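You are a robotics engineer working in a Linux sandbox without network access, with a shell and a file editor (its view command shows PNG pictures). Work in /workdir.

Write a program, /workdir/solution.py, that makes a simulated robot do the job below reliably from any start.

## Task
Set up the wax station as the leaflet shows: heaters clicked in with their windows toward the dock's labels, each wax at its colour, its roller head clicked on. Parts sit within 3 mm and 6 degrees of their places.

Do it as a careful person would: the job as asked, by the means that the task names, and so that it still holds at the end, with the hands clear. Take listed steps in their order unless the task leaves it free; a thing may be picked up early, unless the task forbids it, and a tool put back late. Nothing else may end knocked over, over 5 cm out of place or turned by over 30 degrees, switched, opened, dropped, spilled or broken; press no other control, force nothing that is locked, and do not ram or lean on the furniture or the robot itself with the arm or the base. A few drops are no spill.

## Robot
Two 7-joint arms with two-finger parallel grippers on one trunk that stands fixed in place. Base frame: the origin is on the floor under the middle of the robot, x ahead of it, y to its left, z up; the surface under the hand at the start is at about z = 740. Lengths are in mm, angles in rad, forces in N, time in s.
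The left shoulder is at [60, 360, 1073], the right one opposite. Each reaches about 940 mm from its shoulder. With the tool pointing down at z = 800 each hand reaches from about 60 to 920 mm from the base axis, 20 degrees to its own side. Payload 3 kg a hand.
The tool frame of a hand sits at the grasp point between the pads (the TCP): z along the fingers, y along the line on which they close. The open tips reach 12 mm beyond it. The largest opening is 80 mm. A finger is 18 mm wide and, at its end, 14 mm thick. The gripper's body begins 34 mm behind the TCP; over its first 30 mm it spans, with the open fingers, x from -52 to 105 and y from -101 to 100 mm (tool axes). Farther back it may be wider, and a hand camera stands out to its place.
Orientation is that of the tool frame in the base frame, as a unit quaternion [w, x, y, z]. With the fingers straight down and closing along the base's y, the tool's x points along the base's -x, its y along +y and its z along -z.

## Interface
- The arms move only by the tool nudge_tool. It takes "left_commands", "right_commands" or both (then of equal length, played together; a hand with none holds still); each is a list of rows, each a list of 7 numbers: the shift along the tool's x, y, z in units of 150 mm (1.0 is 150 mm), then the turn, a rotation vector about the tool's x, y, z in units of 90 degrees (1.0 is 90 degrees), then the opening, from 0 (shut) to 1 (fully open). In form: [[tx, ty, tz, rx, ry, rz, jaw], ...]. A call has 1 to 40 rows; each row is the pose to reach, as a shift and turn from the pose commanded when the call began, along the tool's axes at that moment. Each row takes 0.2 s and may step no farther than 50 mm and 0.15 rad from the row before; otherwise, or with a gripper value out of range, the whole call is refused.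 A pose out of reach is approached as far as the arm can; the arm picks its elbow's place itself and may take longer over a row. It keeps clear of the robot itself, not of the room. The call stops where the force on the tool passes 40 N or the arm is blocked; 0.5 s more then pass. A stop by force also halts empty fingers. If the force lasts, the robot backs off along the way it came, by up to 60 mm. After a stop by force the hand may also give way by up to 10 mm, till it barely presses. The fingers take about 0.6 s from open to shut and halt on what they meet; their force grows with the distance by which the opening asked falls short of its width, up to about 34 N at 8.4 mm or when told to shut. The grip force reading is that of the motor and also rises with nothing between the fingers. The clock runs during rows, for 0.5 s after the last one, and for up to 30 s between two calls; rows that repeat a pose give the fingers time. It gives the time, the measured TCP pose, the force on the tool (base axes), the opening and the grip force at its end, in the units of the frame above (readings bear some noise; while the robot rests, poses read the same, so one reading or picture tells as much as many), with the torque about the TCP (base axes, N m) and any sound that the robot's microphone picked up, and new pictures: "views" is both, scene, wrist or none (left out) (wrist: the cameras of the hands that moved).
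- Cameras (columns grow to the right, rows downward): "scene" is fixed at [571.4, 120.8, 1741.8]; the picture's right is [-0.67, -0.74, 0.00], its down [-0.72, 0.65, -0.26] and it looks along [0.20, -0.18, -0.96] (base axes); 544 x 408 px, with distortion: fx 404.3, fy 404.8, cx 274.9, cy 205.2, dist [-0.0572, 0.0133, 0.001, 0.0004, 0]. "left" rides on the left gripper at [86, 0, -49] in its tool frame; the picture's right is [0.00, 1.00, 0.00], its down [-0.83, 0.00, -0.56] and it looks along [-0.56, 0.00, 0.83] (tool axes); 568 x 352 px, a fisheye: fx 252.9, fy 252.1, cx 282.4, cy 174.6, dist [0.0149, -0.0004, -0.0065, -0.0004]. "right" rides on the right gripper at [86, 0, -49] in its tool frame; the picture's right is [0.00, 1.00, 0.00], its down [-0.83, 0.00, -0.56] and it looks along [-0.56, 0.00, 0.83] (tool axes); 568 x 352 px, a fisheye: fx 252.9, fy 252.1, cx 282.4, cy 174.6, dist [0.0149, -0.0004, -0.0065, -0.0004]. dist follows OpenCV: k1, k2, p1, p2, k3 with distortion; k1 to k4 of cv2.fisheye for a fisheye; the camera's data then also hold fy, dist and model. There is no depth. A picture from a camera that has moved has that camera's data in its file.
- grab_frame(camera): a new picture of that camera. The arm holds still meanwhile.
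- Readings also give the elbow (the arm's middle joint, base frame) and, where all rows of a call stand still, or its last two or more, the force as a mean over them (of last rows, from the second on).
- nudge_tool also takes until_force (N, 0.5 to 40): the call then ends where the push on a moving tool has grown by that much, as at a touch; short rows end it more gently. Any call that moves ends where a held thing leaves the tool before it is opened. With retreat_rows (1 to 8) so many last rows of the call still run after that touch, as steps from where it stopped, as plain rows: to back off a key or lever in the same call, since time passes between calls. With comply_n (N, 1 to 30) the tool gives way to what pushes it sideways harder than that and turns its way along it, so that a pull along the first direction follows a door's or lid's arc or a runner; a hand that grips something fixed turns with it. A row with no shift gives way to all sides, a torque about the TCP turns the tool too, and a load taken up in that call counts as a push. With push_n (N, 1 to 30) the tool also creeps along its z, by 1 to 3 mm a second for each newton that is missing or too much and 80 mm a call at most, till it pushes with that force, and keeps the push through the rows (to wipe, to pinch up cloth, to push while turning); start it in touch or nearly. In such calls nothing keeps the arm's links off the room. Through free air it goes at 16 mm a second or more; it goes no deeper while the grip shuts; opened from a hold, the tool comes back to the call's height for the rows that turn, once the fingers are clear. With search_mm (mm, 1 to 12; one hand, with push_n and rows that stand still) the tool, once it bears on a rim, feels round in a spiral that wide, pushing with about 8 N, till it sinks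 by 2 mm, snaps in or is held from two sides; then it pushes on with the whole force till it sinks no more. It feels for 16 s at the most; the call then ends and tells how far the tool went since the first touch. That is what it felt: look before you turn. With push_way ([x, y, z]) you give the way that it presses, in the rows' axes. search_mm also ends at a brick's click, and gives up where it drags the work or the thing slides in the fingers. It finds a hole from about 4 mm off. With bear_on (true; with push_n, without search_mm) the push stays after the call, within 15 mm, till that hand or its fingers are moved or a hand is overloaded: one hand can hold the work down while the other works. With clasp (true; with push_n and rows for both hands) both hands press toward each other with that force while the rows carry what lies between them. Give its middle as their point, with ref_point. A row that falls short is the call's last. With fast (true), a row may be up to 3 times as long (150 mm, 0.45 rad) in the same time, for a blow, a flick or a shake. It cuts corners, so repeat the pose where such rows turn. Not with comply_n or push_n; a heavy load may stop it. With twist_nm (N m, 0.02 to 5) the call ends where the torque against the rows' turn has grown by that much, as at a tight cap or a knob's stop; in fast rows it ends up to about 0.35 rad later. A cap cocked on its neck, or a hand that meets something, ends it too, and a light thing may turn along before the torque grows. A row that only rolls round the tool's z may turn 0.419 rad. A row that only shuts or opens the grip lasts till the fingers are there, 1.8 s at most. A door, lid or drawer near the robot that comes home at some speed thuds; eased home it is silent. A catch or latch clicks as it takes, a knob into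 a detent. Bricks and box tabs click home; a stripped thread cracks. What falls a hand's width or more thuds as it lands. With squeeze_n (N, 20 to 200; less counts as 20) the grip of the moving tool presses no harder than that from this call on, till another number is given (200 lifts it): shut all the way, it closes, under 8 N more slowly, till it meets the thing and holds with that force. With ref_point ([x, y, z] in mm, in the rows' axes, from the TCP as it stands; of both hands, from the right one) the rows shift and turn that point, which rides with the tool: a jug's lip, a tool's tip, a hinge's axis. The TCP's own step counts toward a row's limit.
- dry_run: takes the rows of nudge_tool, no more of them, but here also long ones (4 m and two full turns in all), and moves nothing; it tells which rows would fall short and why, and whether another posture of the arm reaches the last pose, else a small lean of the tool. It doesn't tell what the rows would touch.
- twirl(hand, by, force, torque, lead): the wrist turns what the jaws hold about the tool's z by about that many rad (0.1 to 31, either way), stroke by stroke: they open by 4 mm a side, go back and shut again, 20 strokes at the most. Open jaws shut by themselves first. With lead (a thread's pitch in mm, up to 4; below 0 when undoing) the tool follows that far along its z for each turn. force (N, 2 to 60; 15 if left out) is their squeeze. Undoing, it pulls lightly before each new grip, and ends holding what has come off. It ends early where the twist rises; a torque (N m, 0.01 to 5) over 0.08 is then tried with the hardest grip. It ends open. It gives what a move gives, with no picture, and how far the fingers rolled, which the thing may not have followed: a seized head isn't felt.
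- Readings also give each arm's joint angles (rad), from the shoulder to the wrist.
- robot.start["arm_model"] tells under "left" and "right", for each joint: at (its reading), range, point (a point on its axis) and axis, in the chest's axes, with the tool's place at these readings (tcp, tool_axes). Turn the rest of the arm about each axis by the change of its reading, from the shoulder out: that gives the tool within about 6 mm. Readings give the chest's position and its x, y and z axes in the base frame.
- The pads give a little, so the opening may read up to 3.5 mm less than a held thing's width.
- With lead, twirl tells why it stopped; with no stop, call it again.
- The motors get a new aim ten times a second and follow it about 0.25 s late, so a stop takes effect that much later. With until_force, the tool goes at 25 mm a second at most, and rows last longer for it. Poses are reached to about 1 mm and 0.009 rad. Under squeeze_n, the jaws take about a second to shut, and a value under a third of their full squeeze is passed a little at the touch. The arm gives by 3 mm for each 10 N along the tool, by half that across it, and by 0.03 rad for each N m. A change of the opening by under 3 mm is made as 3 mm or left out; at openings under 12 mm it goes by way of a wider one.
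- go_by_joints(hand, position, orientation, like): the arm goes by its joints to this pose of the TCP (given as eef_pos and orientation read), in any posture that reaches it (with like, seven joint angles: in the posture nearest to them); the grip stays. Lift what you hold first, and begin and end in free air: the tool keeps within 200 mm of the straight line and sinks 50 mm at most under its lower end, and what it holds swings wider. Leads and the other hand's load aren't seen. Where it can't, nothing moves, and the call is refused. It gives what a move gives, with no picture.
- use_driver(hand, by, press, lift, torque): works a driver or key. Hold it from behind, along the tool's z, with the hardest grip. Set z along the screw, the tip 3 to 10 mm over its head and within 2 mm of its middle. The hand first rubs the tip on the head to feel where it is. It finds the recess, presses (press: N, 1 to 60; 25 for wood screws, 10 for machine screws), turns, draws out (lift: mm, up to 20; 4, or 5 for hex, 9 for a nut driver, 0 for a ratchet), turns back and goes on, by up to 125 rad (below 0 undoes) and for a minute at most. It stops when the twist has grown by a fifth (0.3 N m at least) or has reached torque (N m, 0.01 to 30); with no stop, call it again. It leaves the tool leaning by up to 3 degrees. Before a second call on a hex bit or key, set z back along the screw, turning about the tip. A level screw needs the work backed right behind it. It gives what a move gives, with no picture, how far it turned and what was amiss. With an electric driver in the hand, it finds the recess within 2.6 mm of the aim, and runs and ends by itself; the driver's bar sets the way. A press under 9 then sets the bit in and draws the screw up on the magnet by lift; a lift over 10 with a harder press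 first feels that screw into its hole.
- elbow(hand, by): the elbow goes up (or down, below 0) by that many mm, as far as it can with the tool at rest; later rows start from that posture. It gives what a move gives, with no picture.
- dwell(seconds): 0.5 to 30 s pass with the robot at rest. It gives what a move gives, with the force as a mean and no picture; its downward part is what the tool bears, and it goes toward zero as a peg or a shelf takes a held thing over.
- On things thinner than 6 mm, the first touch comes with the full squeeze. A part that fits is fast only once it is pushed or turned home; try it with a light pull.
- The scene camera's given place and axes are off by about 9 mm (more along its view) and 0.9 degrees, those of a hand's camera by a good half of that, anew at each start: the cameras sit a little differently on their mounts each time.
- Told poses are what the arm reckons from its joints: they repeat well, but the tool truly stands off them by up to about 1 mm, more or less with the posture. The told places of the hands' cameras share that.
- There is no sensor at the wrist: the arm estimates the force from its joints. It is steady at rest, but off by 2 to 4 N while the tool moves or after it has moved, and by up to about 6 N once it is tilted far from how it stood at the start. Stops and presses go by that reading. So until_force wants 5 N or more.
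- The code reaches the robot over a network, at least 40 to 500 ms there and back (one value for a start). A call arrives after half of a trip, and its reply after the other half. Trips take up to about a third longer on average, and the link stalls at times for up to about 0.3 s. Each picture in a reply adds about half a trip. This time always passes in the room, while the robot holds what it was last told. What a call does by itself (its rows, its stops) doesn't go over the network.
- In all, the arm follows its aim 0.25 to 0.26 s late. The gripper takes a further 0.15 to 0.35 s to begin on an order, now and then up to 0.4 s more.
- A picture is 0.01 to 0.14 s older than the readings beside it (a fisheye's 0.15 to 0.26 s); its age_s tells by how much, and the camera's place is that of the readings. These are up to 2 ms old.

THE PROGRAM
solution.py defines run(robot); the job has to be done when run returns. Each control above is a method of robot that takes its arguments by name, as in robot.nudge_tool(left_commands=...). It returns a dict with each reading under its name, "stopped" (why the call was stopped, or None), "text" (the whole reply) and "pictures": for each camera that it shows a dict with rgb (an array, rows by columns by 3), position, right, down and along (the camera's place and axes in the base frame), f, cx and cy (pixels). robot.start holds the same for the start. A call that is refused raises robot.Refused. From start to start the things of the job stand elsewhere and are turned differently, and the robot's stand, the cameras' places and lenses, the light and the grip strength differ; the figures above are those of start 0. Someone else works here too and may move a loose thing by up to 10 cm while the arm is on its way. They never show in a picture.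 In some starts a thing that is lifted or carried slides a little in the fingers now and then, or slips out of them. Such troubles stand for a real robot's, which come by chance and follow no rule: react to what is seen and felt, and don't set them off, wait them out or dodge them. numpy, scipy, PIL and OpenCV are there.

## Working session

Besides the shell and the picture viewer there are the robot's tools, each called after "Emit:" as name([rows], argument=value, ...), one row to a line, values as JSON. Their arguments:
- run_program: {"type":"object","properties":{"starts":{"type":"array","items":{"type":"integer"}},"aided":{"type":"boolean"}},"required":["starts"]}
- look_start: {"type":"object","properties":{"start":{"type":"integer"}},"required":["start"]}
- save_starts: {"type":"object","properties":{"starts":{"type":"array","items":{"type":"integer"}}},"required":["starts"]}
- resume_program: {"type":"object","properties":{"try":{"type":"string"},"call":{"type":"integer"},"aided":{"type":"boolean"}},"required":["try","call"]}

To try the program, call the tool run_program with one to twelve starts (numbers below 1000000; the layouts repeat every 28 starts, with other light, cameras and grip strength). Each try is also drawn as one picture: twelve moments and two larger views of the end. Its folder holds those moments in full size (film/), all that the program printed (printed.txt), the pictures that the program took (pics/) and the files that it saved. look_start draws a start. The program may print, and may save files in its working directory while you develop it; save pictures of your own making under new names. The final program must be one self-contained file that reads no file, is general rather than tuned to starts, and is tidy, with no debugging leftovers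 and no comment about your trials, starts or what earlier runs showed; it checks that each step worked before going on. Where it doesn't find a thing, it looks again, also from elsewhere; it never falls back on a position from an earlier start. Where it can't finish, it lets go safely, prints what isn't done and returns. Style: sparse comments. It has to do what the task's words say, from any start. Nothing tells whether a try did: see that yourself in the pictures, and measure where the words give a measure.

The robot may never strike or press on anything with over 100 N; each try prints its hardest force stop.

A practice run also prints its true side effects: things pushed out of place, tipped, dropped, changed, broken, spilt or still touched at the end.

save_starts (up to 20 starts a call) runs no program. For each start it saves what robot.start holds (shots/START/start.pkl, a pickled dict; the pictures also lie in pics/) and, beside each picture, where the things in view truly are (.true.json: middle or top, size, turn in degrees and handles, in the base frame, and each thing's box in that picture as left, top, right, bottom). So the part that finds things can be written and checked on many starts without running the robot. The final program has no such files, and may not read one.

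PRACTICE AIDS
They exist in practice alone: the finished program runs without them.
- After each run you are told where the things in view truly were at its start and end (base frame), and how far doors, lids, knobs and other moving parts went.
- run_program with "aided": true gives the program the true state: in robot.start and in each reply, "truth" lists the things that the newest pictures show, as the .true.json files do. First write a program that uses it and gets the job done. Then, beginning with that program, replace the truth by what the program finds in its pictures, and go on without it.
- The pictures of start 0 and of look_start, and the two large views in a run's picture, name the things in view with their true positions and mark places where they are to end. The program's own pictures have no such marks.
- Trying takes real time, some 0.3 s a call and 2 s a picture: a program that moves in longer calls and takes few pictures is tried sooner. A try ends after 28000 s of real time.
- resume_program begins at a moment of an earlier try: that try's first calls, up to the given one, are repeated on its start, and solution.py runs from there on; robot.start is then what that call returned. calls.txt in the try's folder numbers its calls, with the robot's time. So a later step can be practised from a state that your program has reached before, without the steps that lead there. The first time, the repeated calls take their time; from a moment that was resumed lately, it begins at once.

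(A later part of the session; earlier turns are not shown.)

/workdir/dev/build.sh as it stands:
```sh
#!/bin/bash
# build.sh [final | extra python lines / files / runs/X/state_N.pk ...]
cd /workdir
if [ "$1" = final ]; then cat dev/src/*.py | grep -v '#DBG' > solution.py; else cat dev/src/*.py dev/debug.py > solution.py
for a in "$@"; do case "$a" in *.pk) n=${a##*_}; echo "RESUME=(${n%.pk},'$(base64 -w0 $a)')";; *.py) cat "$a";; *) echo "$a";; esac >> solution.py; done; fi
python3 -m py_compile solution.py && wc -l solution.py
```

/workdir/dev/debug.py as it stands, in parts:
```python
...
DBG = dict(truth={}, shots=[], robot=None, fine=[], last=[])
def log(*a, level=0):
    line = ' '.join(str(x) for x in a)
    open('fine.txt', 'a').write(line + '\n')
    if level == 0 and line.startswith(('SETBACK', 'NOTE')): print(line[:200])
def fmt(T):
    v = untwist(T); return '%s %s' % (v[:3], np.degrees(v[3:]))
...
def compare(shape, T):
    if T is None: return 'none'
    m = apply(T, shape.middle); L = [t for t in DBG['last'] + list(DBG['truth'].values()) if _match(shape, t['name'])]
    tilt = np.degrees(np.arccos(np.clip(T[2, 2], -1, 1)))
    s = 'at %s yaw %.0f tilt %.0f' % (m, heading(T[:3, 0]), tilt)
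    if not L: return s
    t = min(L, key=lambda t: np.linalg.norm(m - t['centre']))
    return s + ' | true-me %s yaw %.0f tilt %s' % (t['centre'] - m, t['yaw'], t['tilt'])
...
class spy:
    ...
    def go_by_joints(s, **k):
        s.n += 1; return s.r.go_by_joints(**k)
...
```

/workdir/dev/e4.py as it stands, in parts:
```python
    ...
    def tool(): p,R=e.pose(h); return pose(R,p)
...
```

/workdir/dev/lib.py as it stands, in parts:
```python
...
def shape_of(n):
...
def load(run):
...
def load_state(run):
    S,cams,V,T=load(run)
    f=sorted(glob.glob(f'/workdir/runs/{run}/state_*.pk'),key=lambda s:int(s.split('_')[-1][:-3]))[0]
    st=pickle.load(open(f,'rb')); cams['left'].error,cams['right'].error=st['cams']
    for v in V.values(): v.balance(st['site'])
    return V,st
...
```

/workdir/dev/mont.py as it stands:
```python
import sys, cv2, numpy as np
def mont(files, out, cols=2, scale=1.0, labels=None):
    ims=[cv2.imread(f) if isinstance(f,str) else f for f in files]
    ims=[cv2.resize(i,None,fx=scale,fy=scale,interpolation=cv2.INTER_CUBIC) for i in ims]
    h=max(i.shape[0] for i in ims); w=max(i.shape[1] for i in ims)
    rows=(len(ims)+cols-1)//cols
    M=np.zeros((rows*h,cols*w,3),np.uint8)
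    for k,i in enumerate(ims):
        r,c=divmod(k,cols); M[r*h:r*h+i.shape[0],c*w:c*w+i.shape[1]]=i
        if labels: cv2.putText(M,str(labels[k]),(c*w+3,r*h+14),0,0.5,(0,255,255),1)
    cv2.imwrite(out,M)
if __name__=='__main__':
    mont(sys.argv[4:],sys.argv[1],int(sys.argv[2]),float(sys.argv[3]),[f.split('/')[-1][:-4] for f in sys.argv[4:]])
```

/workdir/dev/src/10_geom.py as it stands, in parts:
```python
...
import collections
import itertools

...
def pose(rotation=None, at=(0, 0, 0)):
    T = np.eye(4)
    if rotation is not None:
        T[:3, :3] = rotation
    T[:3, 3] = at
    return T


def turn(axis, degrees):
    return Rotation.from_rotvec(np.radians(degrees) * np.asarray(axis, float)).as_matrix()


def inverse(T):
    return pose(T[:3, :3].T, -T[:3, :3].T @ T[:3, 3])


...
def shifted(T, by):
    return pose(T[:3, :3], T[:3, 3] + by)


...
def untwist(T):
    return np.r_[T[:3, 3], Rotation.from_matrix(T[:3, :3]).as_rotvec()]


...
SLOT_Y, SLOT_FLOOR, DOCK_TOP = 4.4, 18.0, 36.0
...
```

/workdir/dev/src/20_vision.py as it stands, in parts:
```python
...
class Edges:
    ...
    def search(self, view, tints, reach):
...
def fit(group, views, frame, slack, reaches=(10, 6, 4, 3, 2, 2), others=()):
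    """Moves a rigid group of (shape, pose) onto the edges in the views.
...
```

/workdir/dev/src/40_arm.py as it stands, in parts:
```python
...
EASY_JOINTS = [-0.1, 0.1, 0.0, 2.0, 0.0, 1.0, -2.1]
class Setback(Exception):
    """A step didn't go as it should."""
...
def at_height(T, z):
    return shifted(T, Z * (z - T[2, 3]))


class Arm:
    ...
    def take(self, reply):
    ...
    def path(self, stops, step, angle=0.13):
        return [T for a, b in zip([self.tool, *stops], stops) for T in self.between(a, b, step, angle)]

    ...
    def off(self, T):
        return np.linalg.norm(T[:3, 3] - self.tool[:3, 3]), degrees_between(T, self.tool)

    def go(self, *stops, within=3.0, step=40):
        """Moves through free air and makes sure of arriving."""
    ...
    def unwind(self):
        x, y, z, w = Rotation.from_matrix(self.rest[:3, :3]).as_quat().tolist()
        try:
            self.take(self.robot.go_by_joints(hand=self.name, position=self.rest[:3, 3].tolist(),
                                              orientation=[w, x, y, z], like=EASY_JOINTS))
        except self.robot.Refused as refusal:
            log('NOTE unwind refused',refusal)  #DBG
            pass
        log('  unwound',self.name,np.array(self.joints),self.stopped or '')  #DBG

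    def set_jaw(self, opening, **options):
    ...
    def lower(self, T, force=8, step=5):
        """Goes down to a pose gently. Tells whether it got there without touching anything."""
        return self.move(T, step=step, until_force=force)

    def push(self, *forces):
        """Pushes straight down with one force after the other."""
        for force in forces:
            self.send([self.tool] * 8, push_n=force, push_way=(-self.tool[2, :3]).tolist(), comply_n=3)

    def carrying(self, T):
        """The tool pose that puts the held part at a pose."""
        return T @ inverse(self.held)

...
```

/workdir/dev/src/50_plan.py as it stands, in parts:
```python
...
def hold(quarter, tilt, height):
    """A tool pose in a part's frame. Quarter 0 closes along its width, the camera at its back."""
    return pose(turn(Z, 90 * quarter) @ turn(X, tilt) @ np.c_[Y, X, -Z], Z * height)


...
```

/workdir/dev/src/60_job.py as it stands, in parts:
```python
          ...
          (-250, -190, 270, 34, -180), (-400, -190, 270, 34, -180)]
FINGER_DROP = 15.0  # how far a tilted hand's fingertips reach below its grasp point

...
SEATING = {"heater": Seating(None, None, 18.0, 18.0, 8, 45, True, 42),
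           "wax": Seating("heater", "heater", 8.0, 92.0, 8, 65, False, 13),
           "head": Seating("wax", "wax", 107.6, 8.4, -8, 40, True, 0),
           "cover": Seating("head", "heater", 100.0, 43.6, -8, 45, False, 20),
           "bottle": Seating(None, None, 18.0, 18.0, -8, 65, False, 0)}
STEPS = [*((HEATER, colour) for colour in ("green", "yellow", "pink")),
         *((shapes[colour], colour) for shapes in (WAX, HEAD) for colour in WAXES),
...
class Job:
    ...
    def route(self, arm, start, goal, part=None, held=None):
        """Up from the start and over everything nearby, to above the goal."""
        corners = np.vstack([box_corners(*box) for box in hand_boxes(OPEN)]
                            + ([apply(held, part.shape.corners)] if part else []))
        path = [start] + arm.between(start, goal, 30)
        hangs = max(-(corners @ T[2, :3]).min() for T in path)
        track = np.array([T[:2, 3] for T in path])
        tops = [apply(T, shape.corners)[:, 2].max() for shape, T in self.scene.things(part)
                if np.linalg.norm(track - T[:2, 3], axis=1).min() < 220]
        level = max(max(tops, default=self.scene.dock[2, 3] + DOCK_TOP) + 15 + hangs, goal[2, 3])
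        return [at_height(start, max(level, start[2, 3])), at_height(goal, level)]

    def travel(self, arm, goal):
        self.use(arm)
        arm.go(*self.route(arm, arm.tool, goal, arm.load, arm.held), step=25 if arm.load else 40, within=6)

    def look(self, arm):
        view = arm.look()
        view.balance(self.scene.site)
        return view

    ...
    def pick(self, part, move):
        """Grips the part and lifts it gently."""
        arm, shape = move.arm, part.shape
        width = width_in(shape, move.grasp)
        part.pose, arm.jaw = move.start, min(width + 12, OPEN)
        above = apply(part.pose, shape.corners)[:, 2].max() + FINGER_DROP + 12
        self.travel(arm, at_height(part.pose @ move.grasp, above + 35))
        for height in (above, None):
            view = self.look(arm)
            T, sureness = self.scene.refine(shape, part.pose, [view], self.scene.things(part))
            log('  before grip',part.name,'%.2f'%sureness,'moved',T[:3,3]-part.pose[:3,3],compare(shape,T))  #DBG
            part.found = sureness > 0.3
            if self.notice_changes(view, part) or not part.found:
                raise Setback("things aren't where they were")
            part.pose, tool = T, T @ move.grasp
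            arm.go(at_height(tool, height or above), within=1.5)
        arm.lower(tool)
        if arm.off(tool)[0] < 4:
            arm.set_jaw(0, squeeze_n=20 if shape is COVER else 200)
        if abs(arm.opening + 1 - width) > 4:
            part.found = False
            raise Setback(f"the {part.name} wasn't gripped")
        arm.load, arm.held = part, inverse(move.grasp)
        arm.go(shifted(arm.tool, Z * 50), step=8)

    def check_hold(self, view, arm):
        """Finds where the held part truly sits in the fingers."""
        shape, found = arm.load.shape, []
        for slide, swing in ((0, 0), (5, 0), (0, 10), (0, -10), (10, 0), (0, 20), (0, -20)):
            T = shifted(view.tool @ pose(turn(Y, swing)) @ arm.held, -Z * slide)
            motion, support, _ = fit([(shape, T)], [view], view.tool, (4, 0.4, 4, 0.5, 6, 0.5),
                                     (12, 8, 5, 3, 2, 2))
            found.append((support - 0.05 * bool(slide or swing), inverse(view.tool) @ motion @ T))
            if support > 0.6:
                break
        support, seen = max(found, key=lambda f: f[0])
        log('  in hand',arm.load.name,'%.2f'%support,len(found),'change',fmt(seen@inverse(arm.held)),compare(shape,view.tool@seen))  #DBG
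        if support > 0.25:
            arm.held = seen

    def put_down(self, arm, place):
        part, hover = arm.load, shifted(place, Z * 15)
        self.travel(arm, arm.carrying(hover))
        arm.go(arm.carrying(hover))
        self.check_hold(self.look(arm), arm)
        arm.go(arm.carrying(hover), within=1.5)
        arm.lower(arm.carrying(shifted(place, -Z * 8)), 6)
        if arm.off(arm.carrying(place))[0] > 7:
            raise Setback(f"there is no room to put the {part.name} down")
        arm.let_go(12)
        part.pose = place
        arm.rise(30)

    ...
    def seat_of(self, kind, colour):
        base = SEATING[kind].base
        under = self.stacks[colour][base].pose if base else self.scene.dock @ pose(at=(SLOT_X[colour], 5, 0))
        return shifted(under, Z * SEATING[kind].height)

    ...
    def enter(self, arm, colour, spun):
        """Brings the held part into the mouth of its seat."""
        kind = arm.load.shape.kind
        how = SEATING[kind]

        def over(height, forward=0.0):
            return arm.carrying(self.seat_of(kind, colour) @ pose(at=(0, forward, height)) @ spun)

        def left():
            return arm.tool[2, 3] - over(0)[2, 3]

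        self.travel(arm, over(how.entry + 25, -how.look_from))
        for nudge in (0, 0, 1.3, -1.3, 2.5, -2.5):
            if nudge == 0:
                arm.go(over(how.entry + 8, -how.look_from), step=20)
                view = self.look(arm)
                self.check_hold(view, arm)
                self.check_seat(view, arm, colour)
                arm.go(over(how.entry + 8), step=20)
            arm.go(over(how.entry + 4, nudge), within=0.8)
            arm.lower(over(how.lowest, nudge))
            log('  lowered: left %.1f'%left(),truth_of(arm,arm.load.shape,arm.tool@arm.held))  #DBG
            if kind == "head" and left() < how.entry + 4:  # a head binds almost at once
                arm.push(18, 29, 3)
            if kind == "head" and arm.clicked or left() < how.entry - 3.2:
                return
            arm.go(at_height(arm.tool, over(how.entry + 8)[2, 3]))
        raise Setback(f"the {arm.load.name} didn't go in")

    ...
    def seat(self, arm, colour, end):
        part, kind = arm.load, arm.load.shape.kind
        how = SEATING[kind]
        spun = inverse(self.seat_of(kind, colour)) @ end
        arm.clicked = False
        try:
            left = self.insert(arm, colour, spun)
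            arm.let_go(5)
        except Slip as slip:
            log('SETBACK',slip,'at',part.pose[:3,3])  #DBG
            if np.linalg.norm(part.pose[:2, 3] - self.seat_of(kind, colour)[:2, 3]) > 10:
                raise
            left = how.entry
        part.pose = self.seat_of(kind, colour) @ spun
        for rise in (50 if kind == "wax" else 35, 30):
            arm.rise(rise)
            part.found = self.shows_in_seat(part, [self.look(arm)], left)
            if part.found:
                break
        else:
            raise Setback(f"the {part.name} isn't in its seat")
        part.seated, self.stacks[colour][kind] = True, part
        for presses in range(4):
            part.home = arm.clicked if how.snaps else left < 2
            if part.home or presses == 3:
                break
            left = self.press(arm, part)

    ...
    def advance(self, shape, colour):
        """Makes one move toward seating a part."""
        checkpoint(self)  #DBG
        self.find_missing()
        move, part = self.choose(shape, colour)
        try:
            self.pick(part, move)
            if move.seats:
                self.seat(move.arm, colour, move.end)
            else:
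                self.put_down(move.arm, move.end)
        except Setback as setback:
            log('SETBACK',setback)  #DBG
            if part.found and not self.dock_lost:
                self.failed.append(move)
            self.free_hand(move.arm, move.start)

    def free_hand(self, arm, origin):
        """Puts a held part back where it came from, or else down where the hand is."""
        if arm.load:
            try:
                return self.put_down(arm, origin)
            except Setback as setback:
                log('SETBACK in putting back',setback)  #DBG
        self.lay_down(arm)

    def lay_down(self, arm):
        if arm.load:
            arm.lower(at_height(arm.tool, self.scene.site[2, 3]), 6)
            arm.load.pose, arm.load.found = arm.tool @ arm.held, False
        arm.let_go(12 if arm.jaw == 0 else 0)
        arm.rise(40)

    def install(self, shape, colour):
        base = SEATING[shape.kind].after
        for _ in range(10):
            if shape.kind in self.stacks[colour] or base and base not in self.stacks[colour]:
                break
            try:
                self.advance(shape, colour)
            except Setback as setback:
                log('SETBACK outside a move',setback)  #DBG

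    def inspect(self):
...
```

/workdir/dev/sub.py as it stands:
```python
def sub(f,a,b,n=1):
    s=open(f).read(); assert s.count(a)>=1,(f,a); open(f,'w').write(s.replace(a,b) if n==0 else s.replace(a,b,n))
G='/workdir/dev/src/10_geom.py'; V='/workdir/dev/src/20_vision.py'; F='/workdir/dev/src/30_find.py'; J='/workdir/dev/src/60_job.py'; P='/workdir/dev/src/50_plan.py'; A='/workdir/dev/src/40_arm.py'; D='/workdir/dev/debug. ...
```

```bash
cd /workdir; cat > dev/t_hand.py <<'E'
exec(open('/workdir/dev/lib.py').read())
import re,os
for r in sys.argv[1:]:
    r=os.path.basename(r); V,st=load_state(r)
    L=open(f'/workdir/runs/{r}/fine.txt').read().split('\n'); plan=None
    for i,l in enumerate(L):
        if l.startswith('plan'): plan=l
        if l.startswith('  in hand') and 'SEAT' in plan and L[i+1].startswith('  seat seen'):
            v=V[int(re.search(r'shot (\d+)',L[i-1]).group(1))]
            name=plan[5:].split(' left')[0].split(' right')[0]; sh=shape_of(name)
            tilt,h=map(float,re.search(r'-> az *-?\d+ t *(\d+).* h(\d+)',plan).groups()); h=17.5 if h==18 else h
            T=v.tool@inverse(hold(0,tilt,h)); o=[]
            for slack,reaches in (((1.5,0.4,1.5,0.3,0.05,0.3),(4,3,2,2)),((4,0.4,4,0.5,6,0.5),(3,2,2)),((4,0.4,4,0.5,6,0.5),(12,8,5,3,2,2))):
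                m,s,_=fit([(sh,T)],[v],v.tool,slack,reaches); u=untwist(inverse(T)@m@T)
                o.append('%.2f %5.1f %5.1f %5.1f %4.1f'%(s,*u[:3],np.degrees(u[3])))
            low=[x for x in L[i:i+14] if 'lowered' in x][0].split()[2]
            print(r[-3:],'%-6s'%sh.kind,' | '.join(o),'left',low)
E
python3 dev/t_hand.py runs/020*
```

```text
280 heater 0.81   0.0   0.1  -0.0  0.0 | 0.83  -0.5   0.4  -0.0  0.2 | 0.83  -0.5   0.4  -0.0  0.2 left 7.4
280 heater 0.82   0.4  -0.3   0.2  0.0 | 0.86   0.7   0.2   0.2  0.3 | 0.86   0.7   0.2   0.2  0.3 left 7.5
280 heater 0.78   0.4   0.7  -0.1  0.0 | 0.84   0.6   1.5  -0.2  0.5 | 0.83   0.6   1.5  -0.2  0.5 left 12.6
280 wax    0.81   0.6   0.3   0.4  0.0 | 0.86   0.7   0.5  -0.8  0.4 | 0.87   0.7   0.4  -0.8  0.4 left 87.3
280 wax    0.85   0.2   0.1   0.3 -0.0 | 0.85   0.2  -0.0   0.6 -0.1 | 0.76   0.0  -2.2   2.3 -1.7 left 88.1
280 wax    0.86  -0.2   1.0  -0.1  0.0 | 0.90  -0.0   1.1  -1.5  0.5 | 0.90  -0.0   1.1  -1.5  0.5 left 88.7
280 head   0.57   0.1  -0.1   0.6 -0.0 | 0.60   0.1  -0.4   0.6 -1.2 | 0.60   0.1  -0.4   0.6 -1.1 left 7.1
280 head   0.91   0.3   1.0   0.1 -0.0 | 0.92   0.3   1.0   0.1 -0.1 | 0.91   0.3   1.0   0.1 -0.1 left 6.4
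280 head   0.76   0.3   0.0  -0.1 -0.0 | 0.79   0.3   0.0   0.3 -0.9 | 0.79   0.3   0.0   0.3 -1.0 left 5.2
280 cover  0.67   0.3   0.6   1.1  0.0 | 0.72   0.3   0.7   0.3  0.8 | 0.72   0.3   0.7   0.3  0.8 left 0.8
280 cover  0.83   0.2   0.5   1.1  0.0 | 0.92   0.4   0.8   0.5  0.9 | 0.92   0.4   0.8   0.5  0.9 left 0.6
280 cover  0.90   0.2   0.0   1.0  0.0 | 0.91   0.2   0.1   0.6  0.5 | 0.90   0.2   0.1   0.6  0.5 left 0.5
280 bottle 0.53  -0.2  -0.5  -0.5 -0.0 | 0.66  -1.1   0.2  -1.8  0.6 | 0.66  -1.1   0.2  -1.7  0.6 left -2.3
282 heater 0.75  -0.6  -0.1  -0.2  0.0 | 0.76  -1.0   0.1  -0.3  0.2 | 0.76  -1.0   0.1  -0.3  0.2 left 7.4
282 heater 0.75   0.2  -0.1   0.1 -0.0 | 0.74  -0.2   1.6   0.3  1.0 | 0.74  -0.2   1.6   0.3  1.0 left 17.9
282 heater 0.76   0.2  -0.3   0.0 -0.0 | 0.80   0.4  -0.7   0.2 -0.3 | 0.65  -0.0   4.0   0.7  2.4 left 17.9
282 heater 0.89   0.7   1.1  -0.3  0.0 | 0.90   0.8   1.4  -0.3  0.2 | 0.90   0.8   1.4  -0.3  0.2 left 8.8
282 heater 0.89   0.4   0.7   0.2 -0.0 | 0.90   0.6   0.7   0.3 -0.0 | 0.90   0.6   0.6   0.3 -0.1 left 8.3
282 wax    0.80   0.1  -0.1   0.9  0.0 | 0.87   0.0   0.2  -0.0  0.5 | 0.87   0.0   0.2  -0.0  0.5 left 86.9
282 wax    0.71  -0.3   0.6  -0.2  0.0 | 0.77  -0.4   0.7  -1.2  0.4 | 0.77  -0.4   0.7  -1.2  0.4 left 86.2
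282 wax    0.75  -0.1  -0.4   0.2  0.0 | 0.77  -0.1  -0.2  -0.5  0.4 | 0.77  -0.1  -0.2  -0.5  0.4 left 86.4
282 head   0.66   0.0   0.7   0.7 -0.0 | 0.68  -0.0   0.7   1.1 -1.0 | 0.68  -0.0   0.7   1.1 -1.0 left 7.2
282 head   0.74  -0.1  -0.2   1.3 -0.0 | 0.74  -0.2  -0.2   1.6 -0.8 | 0.75  -0.2  -0.2   1.7 -0.8 left 8.0
282 head   0.80  -0.1  -0.3  -0.8 -0.0 | 0.81  -0.1  -0.3  -0.7 -0.6 | 0.81  -0.2  -0.3  -0.6 -0.6 left 5.5
282 cover  0.79   0.1   0.2   0.8  0.0 | 0.81   0.0   0.4   0.6  0.5 | 0.81   0.0   0.4   0.6  0.5 left 1.2
282 cover  0.74  -0.0  -0.2   0.7  0.0 | 0.76  -0.0   0.2   0.9  0.4 | 0.75  -0.0  -0.3   0.8 -0.2 left 0.4
282 cover  0.93  -0.1  -0.0   0.4  0.0 | 0.94  -0.2   0.0   0.2  0.2 | 0.94  -0.2   0.0   0.2  0.2 left 0.7
282 bottle 0.73  -0.5  -0.2  -0.1  0.0 | 0.75  -0.7  -0.2  -0.0  0.0 | 0.75  -0.7  -0.2  -0.1  0.0 left -0.2
285 heater 0.75   0.5  -0.2  -0.4 -0.0 | 0.75   0.5  -0.3  -0.4 -0.1 | 0.75   0.5  -0.2  -0.4 -0.1 left 8.5
285 heater 0.79  -0.1  -0.1  -0.7  0.0 | 0.83   0.1   0.9  -0.7  0.6 | 0.83   0.1   0.9  -0.7  0.6 left 8.1
285 heater 0.87   0.1  -0.1  -0.0  0.0 | 0.86   0.2   0.1  -0.1  0.1 | 0.87   0.0  -3.3  -0.3 -1.8 left 14.7
285 wax    0.81   0.3   0.6   0.5  0.0 | 0.84   0.4   0.8  -0.2  0.3 | 0.84   0.4   0.8  -0.2  0.3 left 87.4
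285 wax    0.67  -0.2   0.9   0.1  0.0 | 0.69  -0.3   0.9  -0.1  0.1 | 0.79  -0.2   0.7  -3.2 -0.2 left 83.9
285 wax    0.73   0.1   1.2  -0.0  0.0 | 0.80   0.2   1.6  -1.4  0.6 | 0.80   0.1   1.6  -1.4  0.6 left 86.5
285 head   0.68  -0.0  -0.1   0.5 -0.0 | 0.75   0.0  -0.4   0.4 -1.1 | 0.75   0.1  -0.4   0.4 -1.1 left 6.0
285 head   0.85   0.3   1.3   0.5 -0.0 | 0.69  -0.3   1.0  -2.6  6.6 | 0.86   0.3   1.2   0.6 -0.5 left 7.0
285 head   0.76   0.4   0.3  -0.7 -0.0 | 0.78   0.4   0.4  -0.3 -0.9 | 0.78   0.4   0.3  -0.3 -0.9 left 7.4
285 cover  0.81   0.0  -0.3   1.0  0.0 | 0.83   0.1  -0.1   0.7  0.6 | 0.84   0.1  -0.1   0.7  0.6 left 0.8
285 cover  0.61   0.0  -0.5   0.1 -0.0 | 0.63   0.1   0.3   0.2  1.1 | 0.70   0.1   2.2   0.9  3.4 left 1.4
285 cover  0.72   0.4   1.1   1.1  0.0 | 0.76   0.6   1.4   0.8  0.8 | 0.76   0.6   1.4   0.7  0.8 left 0.6
285 bottle 0.68  -0.0  -0.2  -0.6  0.0 | 0.76  -0.2  -0.0  -1.5  0.5 | 0.76  -0.2  -0.0  -1.5  0.5 left -1.8
291 heater 0.75   0.4  -0.2   0.0 -0.0 | 0.75   0.4  -0.2   0.1 -0.1 | 0.75   0.4  -0.2   0.1 -0.1 left 7.9
291 wax    0.82   0.5   0.5  -0.0  0.0 | 0.83   0.6   0.6  -0.5  0.2 | 0.83   0.6   0.6  -0.5  0.2 left 86.3
291 head   0.80   0.3  -0.4  -0.9 -0.0 | 0.82   0.3  -0.6  -0.8 -1.1 | 0.82   0.3  -0.7  -0.9 -1.1 left 6.6
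291 cover  0.79   0.1   0.4   0.5  0.0 | 0.84   0.1   0.6  -0.1  0.9 | 0.84   0.1   0.6  -0.1  0.9 left 0.8
291 bottle 0.76   0.5   0.4  -0.8  0.0 | 0.84   0.5   0.6  -1.6  0.5 | 0.84   0.5   0.6  -1.6  0.5 left -1.5
```

```bash
cd /workdir; python3 - <<'E'
exec(open('dev/sub.py').read())
s=open(J).read()
a=s.index('    def check_hold'); b=s.index('    def put_down')
s=s[:a]+'''    def check_hold(self, view, arm, margin=0.15):
        """Finds how the held part sits in the fingers. A slide has to fit better by the margin."""
        shape, T = arm.load.shape, view.tool @ arm.held
        motion, support, _ = fit([(shape, T)], [view], view.tool, (1.5, 0.4, 1.5, 0.3, 0.05, 0.3), (4, 3, 2, 2))
        found = [(support + margin, motion @ T)]
        for slide, swing in ((0, 0), (5, 0), (0, 10), (0, -10), (10, 0), (0, 20), (0, -20)):
            T = shifted(view.tool @ pose(turn(Y, swing)) @ arm.held, -Z * slide)
            motion, support, _ = fit([(shape, T)], [view], view.tool, (4, 0.4, 4, 0.5, 6, 0.5),
                                     (12, 8, 5, 3, 2, 2))
            found.append((support, motion @ T))
        support, T = max(found, key=lambda f: f[0])
        log('  in hand',arm.load.name,'SLID'*int(support>found[0][0]),np.array([f[0] for f in found]).round(2)*100,'change',fmt(inverse(view.tool@arm.held)@T),compare(shape,T))  #DBG
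        if support > 0.4:
            arm.held = inverse(view.tool) @ T

'''+s[b:]
open(J,'w').write(s)
sub(A,'''    def push(self''','''    def sink(self, T, within=3.0):
        """Goes down into room that should be free, ready to stop at a touch."""
        if not self.lower(T, 12, step=25):
            raise Setback(f"the {self.name} hand met something on its way down")
        if self.off(T)[0] > within:
            self.go(T, within=within)

    def push(self''')
sub(J,'''        for height in (above, None):
            view = self.look(arm)''','''        for approach in (arm.sink, arm.go):
            view = self.look(arm)''')
sub(J,'''            arm.go(at_height(tool, height or above), within=1.5)
''','''            approach(at_height(tool, above), within=1.5)
''')
sub(J,'''        arm.go(arm.carrying(hover))
''','''        arm.sink(arm.carrying(hover))
''')
sub(J,'''        level = max(max(tops, default=self.scene.dock[2, 3] + DOCK_TOP) + 15 + hangs, goal[2, 3])
''','''        level = max(max([self.scene.site[2, 3] + TALLEST, *tops]) + 15 + hangs, goal[2, 3])
''')
sub(J,'''FINGER_DROP = 15.0''','''TALLEST = 116.0
FINGER_DROP = 15.0''')
sub(J,'''        def over(height, forward=0.0):
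            return arm.carrying(self.seat_of(kind, colour) @ pose(at=(0, forward, height)) @ spun)
''','''        def over(height, nudge=(0, 0)):
            return arm.carrying(self.seat_of(kind, colour) @ pose(at=(*nudge, height)) @ spun)
''')
sub(J,'''        self.travel(arm, over(how.entry + 25, -how.look_from))
        for nudge in (0, 0, 1.3, -1.3, 2.5, -2.5):
            if nudge == 0:
                arm.go(over(how.entry + 8, -how.look_from), step=20)
                view = self.look(arm)
                self.check_hold(view, arm)
''','''        self.travel(arm, over(how.entry + 25, (0, -how.look_from)))
        for attempt, nudge in enumerate(NUDGES):
            if nudge == (0, 0):
                arm.sink(over(how.entry + 8, (0, 12 * attempt - how.look_from)))
                view = self.look(arm)
                self.check_hold(view, arm, 0.05 if attempt else 0.15)
''')
sub(J,'''STEPS = [''','''NUDGES = [(0, 0), (0, 0), (0, 1.4), (0, -1.4), (1.3, 0), (-1.3, 0), (0, 2.8), (0, -2.8)]
STEPS = [''')
sub(J,'''        base = SEATING[shape.kind].after
        for _ in range(10):
            if shape.kind in self.stacks[colour] or base and base not in self.stacks[colour]:
                break
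            try:
                self.advance(shape, colour)
            except Setback as setback:
                log('SETBACK outside a move',setback)  #DBG
''','''        after, stack, stuck = SEATING[shape.kind].after, self.stacks[colour], 0
        for _ in range(12):
            if shape.kind in stack or after and after not in stack or stuck == 3:
                break
            try:
                self.advance(shape, colour)
            except Setback as setback:
                log('SETBACK outside a move',setback)  #DBG
                stuck += 1
                for part in self.scene.parts:
                    if part.shape is shape and not part.seated:
                        part.found, part.searches = False, 0
''')
sub(J,'''            except Setback as setback:
                log('SETBACK outside a move',setback)  #DBG
''','''            except Setback:
                log('SETBACK outside a move',_sys.exc_info()[1])  #DBG
''')
sub(J,'''        except Setback as setback:
            log('SETBACK',setback)  #DBG
''','''        except Setback:
            log('SETBACK',_sys.exc_info()[1])  #DBG
''')
sub(J,'''        except Slip as slip:
            log('SETBACK',slip,''','''        except Slip:
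            log('SETBACK',_sys.exc_info()[1],''')
sub(J,'''        if arm.load:
            try:
                return self.put_down(arm, origin)
            except Setback as setback:
                log('SETBACK in putting back',setback)  #DBG
        self.lay_down(arm)
''','''        if arm.load:
            with contextlib.suppress(Setback):
                return self.put_down(arm, origin)
            log('SETBACK in putting back')  #DBG
        self.lay_down(arm)
''')
sub(G,'import itertools','import contextlib\nimport itertools')
sub(A,'''        try:
            self.take(self.robot.go_by_joints(hand=self.name, position=self.rest[:3, 3].tolist(),
                                              orientation=[w, x, y, z], like=EASY_JOINTS))
        except self.robot.Refused as refusal:
            log('NOTE unwind refused',refusal)  #DBG
            pass
''','''        with contextlib.suppress(self.robot.Refused):
            self.take(self.robot.go_by_joints(hand=self.name, position=self.rest[:3, 3].tolist(),
                                              orientation=[w, x, y, z], like=EASY_JOINTS))
''')
E
dev/build.sh; grep -h unwound runs/020*/fine.txt | sort | uniq -c; grep -h 'in seat' runs/020*/fine.txt | awk '{k=$3; if($4=="wax")k="wax"; if($4=="roller")k="head"; for(i=4;i<=NF;i++) if($i~/^0\.[0-9][0-9]$/){print k,$(i-1),$i;break}}' | sort | awk '{a[$1]=a[$1]" "$2":"$3} END{for(k in a)print k,a[k]}'; grep -h 'pressed\|released' runs/020_start28[05]/fine.txt | awk '{printf "%s %s %s | ",substr($1,1,1),$3,$4}'
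```

```text
1706 solution.py
      1   unwound right [-0.1  0.1 -0.   2.  -0.   1.  -2.3] 
heater  0.0:0.83 0.0:0.86 0.0:0.86 0.0:0.88 0.0:0.88 0.0:0.89 0.0:0.89 0.0:0.89 0.0:0.90 0.0:0.93
oil  0.0:0.64 0.0:0.69 0.0:0.70 0.0:0.71 0.0:0.72 0.0:0.73 0.0:0.77 0.0:0.82
wax  0.0:0.42 0.0:0.52 0.0:0.56 0.0:0.58 0.0:0.58 0.0:0.68 0.0:0.69 0.0:0.72 0.0:0.73 0.0:0.73
head  0.0:0.68 0.0:0.68 0.0:0.70 0.0:0.72 0.0:0.75 0.0:0.77 0.0:0.77 0.0:0.78 0.0:0.83 0.0:0.91
cover  0.0:0.49 0.0:0.50 0.0:0.54 0.0:0.56 0.0:0.57 0.0:0.58 0.0:0.58 0.0:0.63 0.0:0.64 0.0:0.72 0.0:0.72 0.0:0.73 0.0:0.74 0.0:0.74 0.0:0.77 0.0:0.79 0.0:0.80 0.0:0.84 0.0:0.86 0.0:0.88
r 13.7 False | p 0.1 True | r 14.4 False | p 0.9 True | r 12.6 False | p 0.7 True | r 16.3 False | p 0.8 False | r 15.2 False | p 0.1 False | r 20.0 False | p 0.2 False | r 1.2 True | r 1.2 True | r 0.5 True | r 0.8 False | r 0.6 False | r 0.5 False | r -2.3 False | r 12.9 False | p 0.1 True | r 12.8 False | p 1.2 True | r 14.0 False | p 1.1 True | r 16.7 False | p 1.2 False | r 15.7 False | p 0.5 False | r 22.4 False | p 1.4 False | r 1.0 True | r 1.1 True | r 1.2 True | r 0.8 False | r 1.4 False | r 0.6 False | r -1.8 False | 
```

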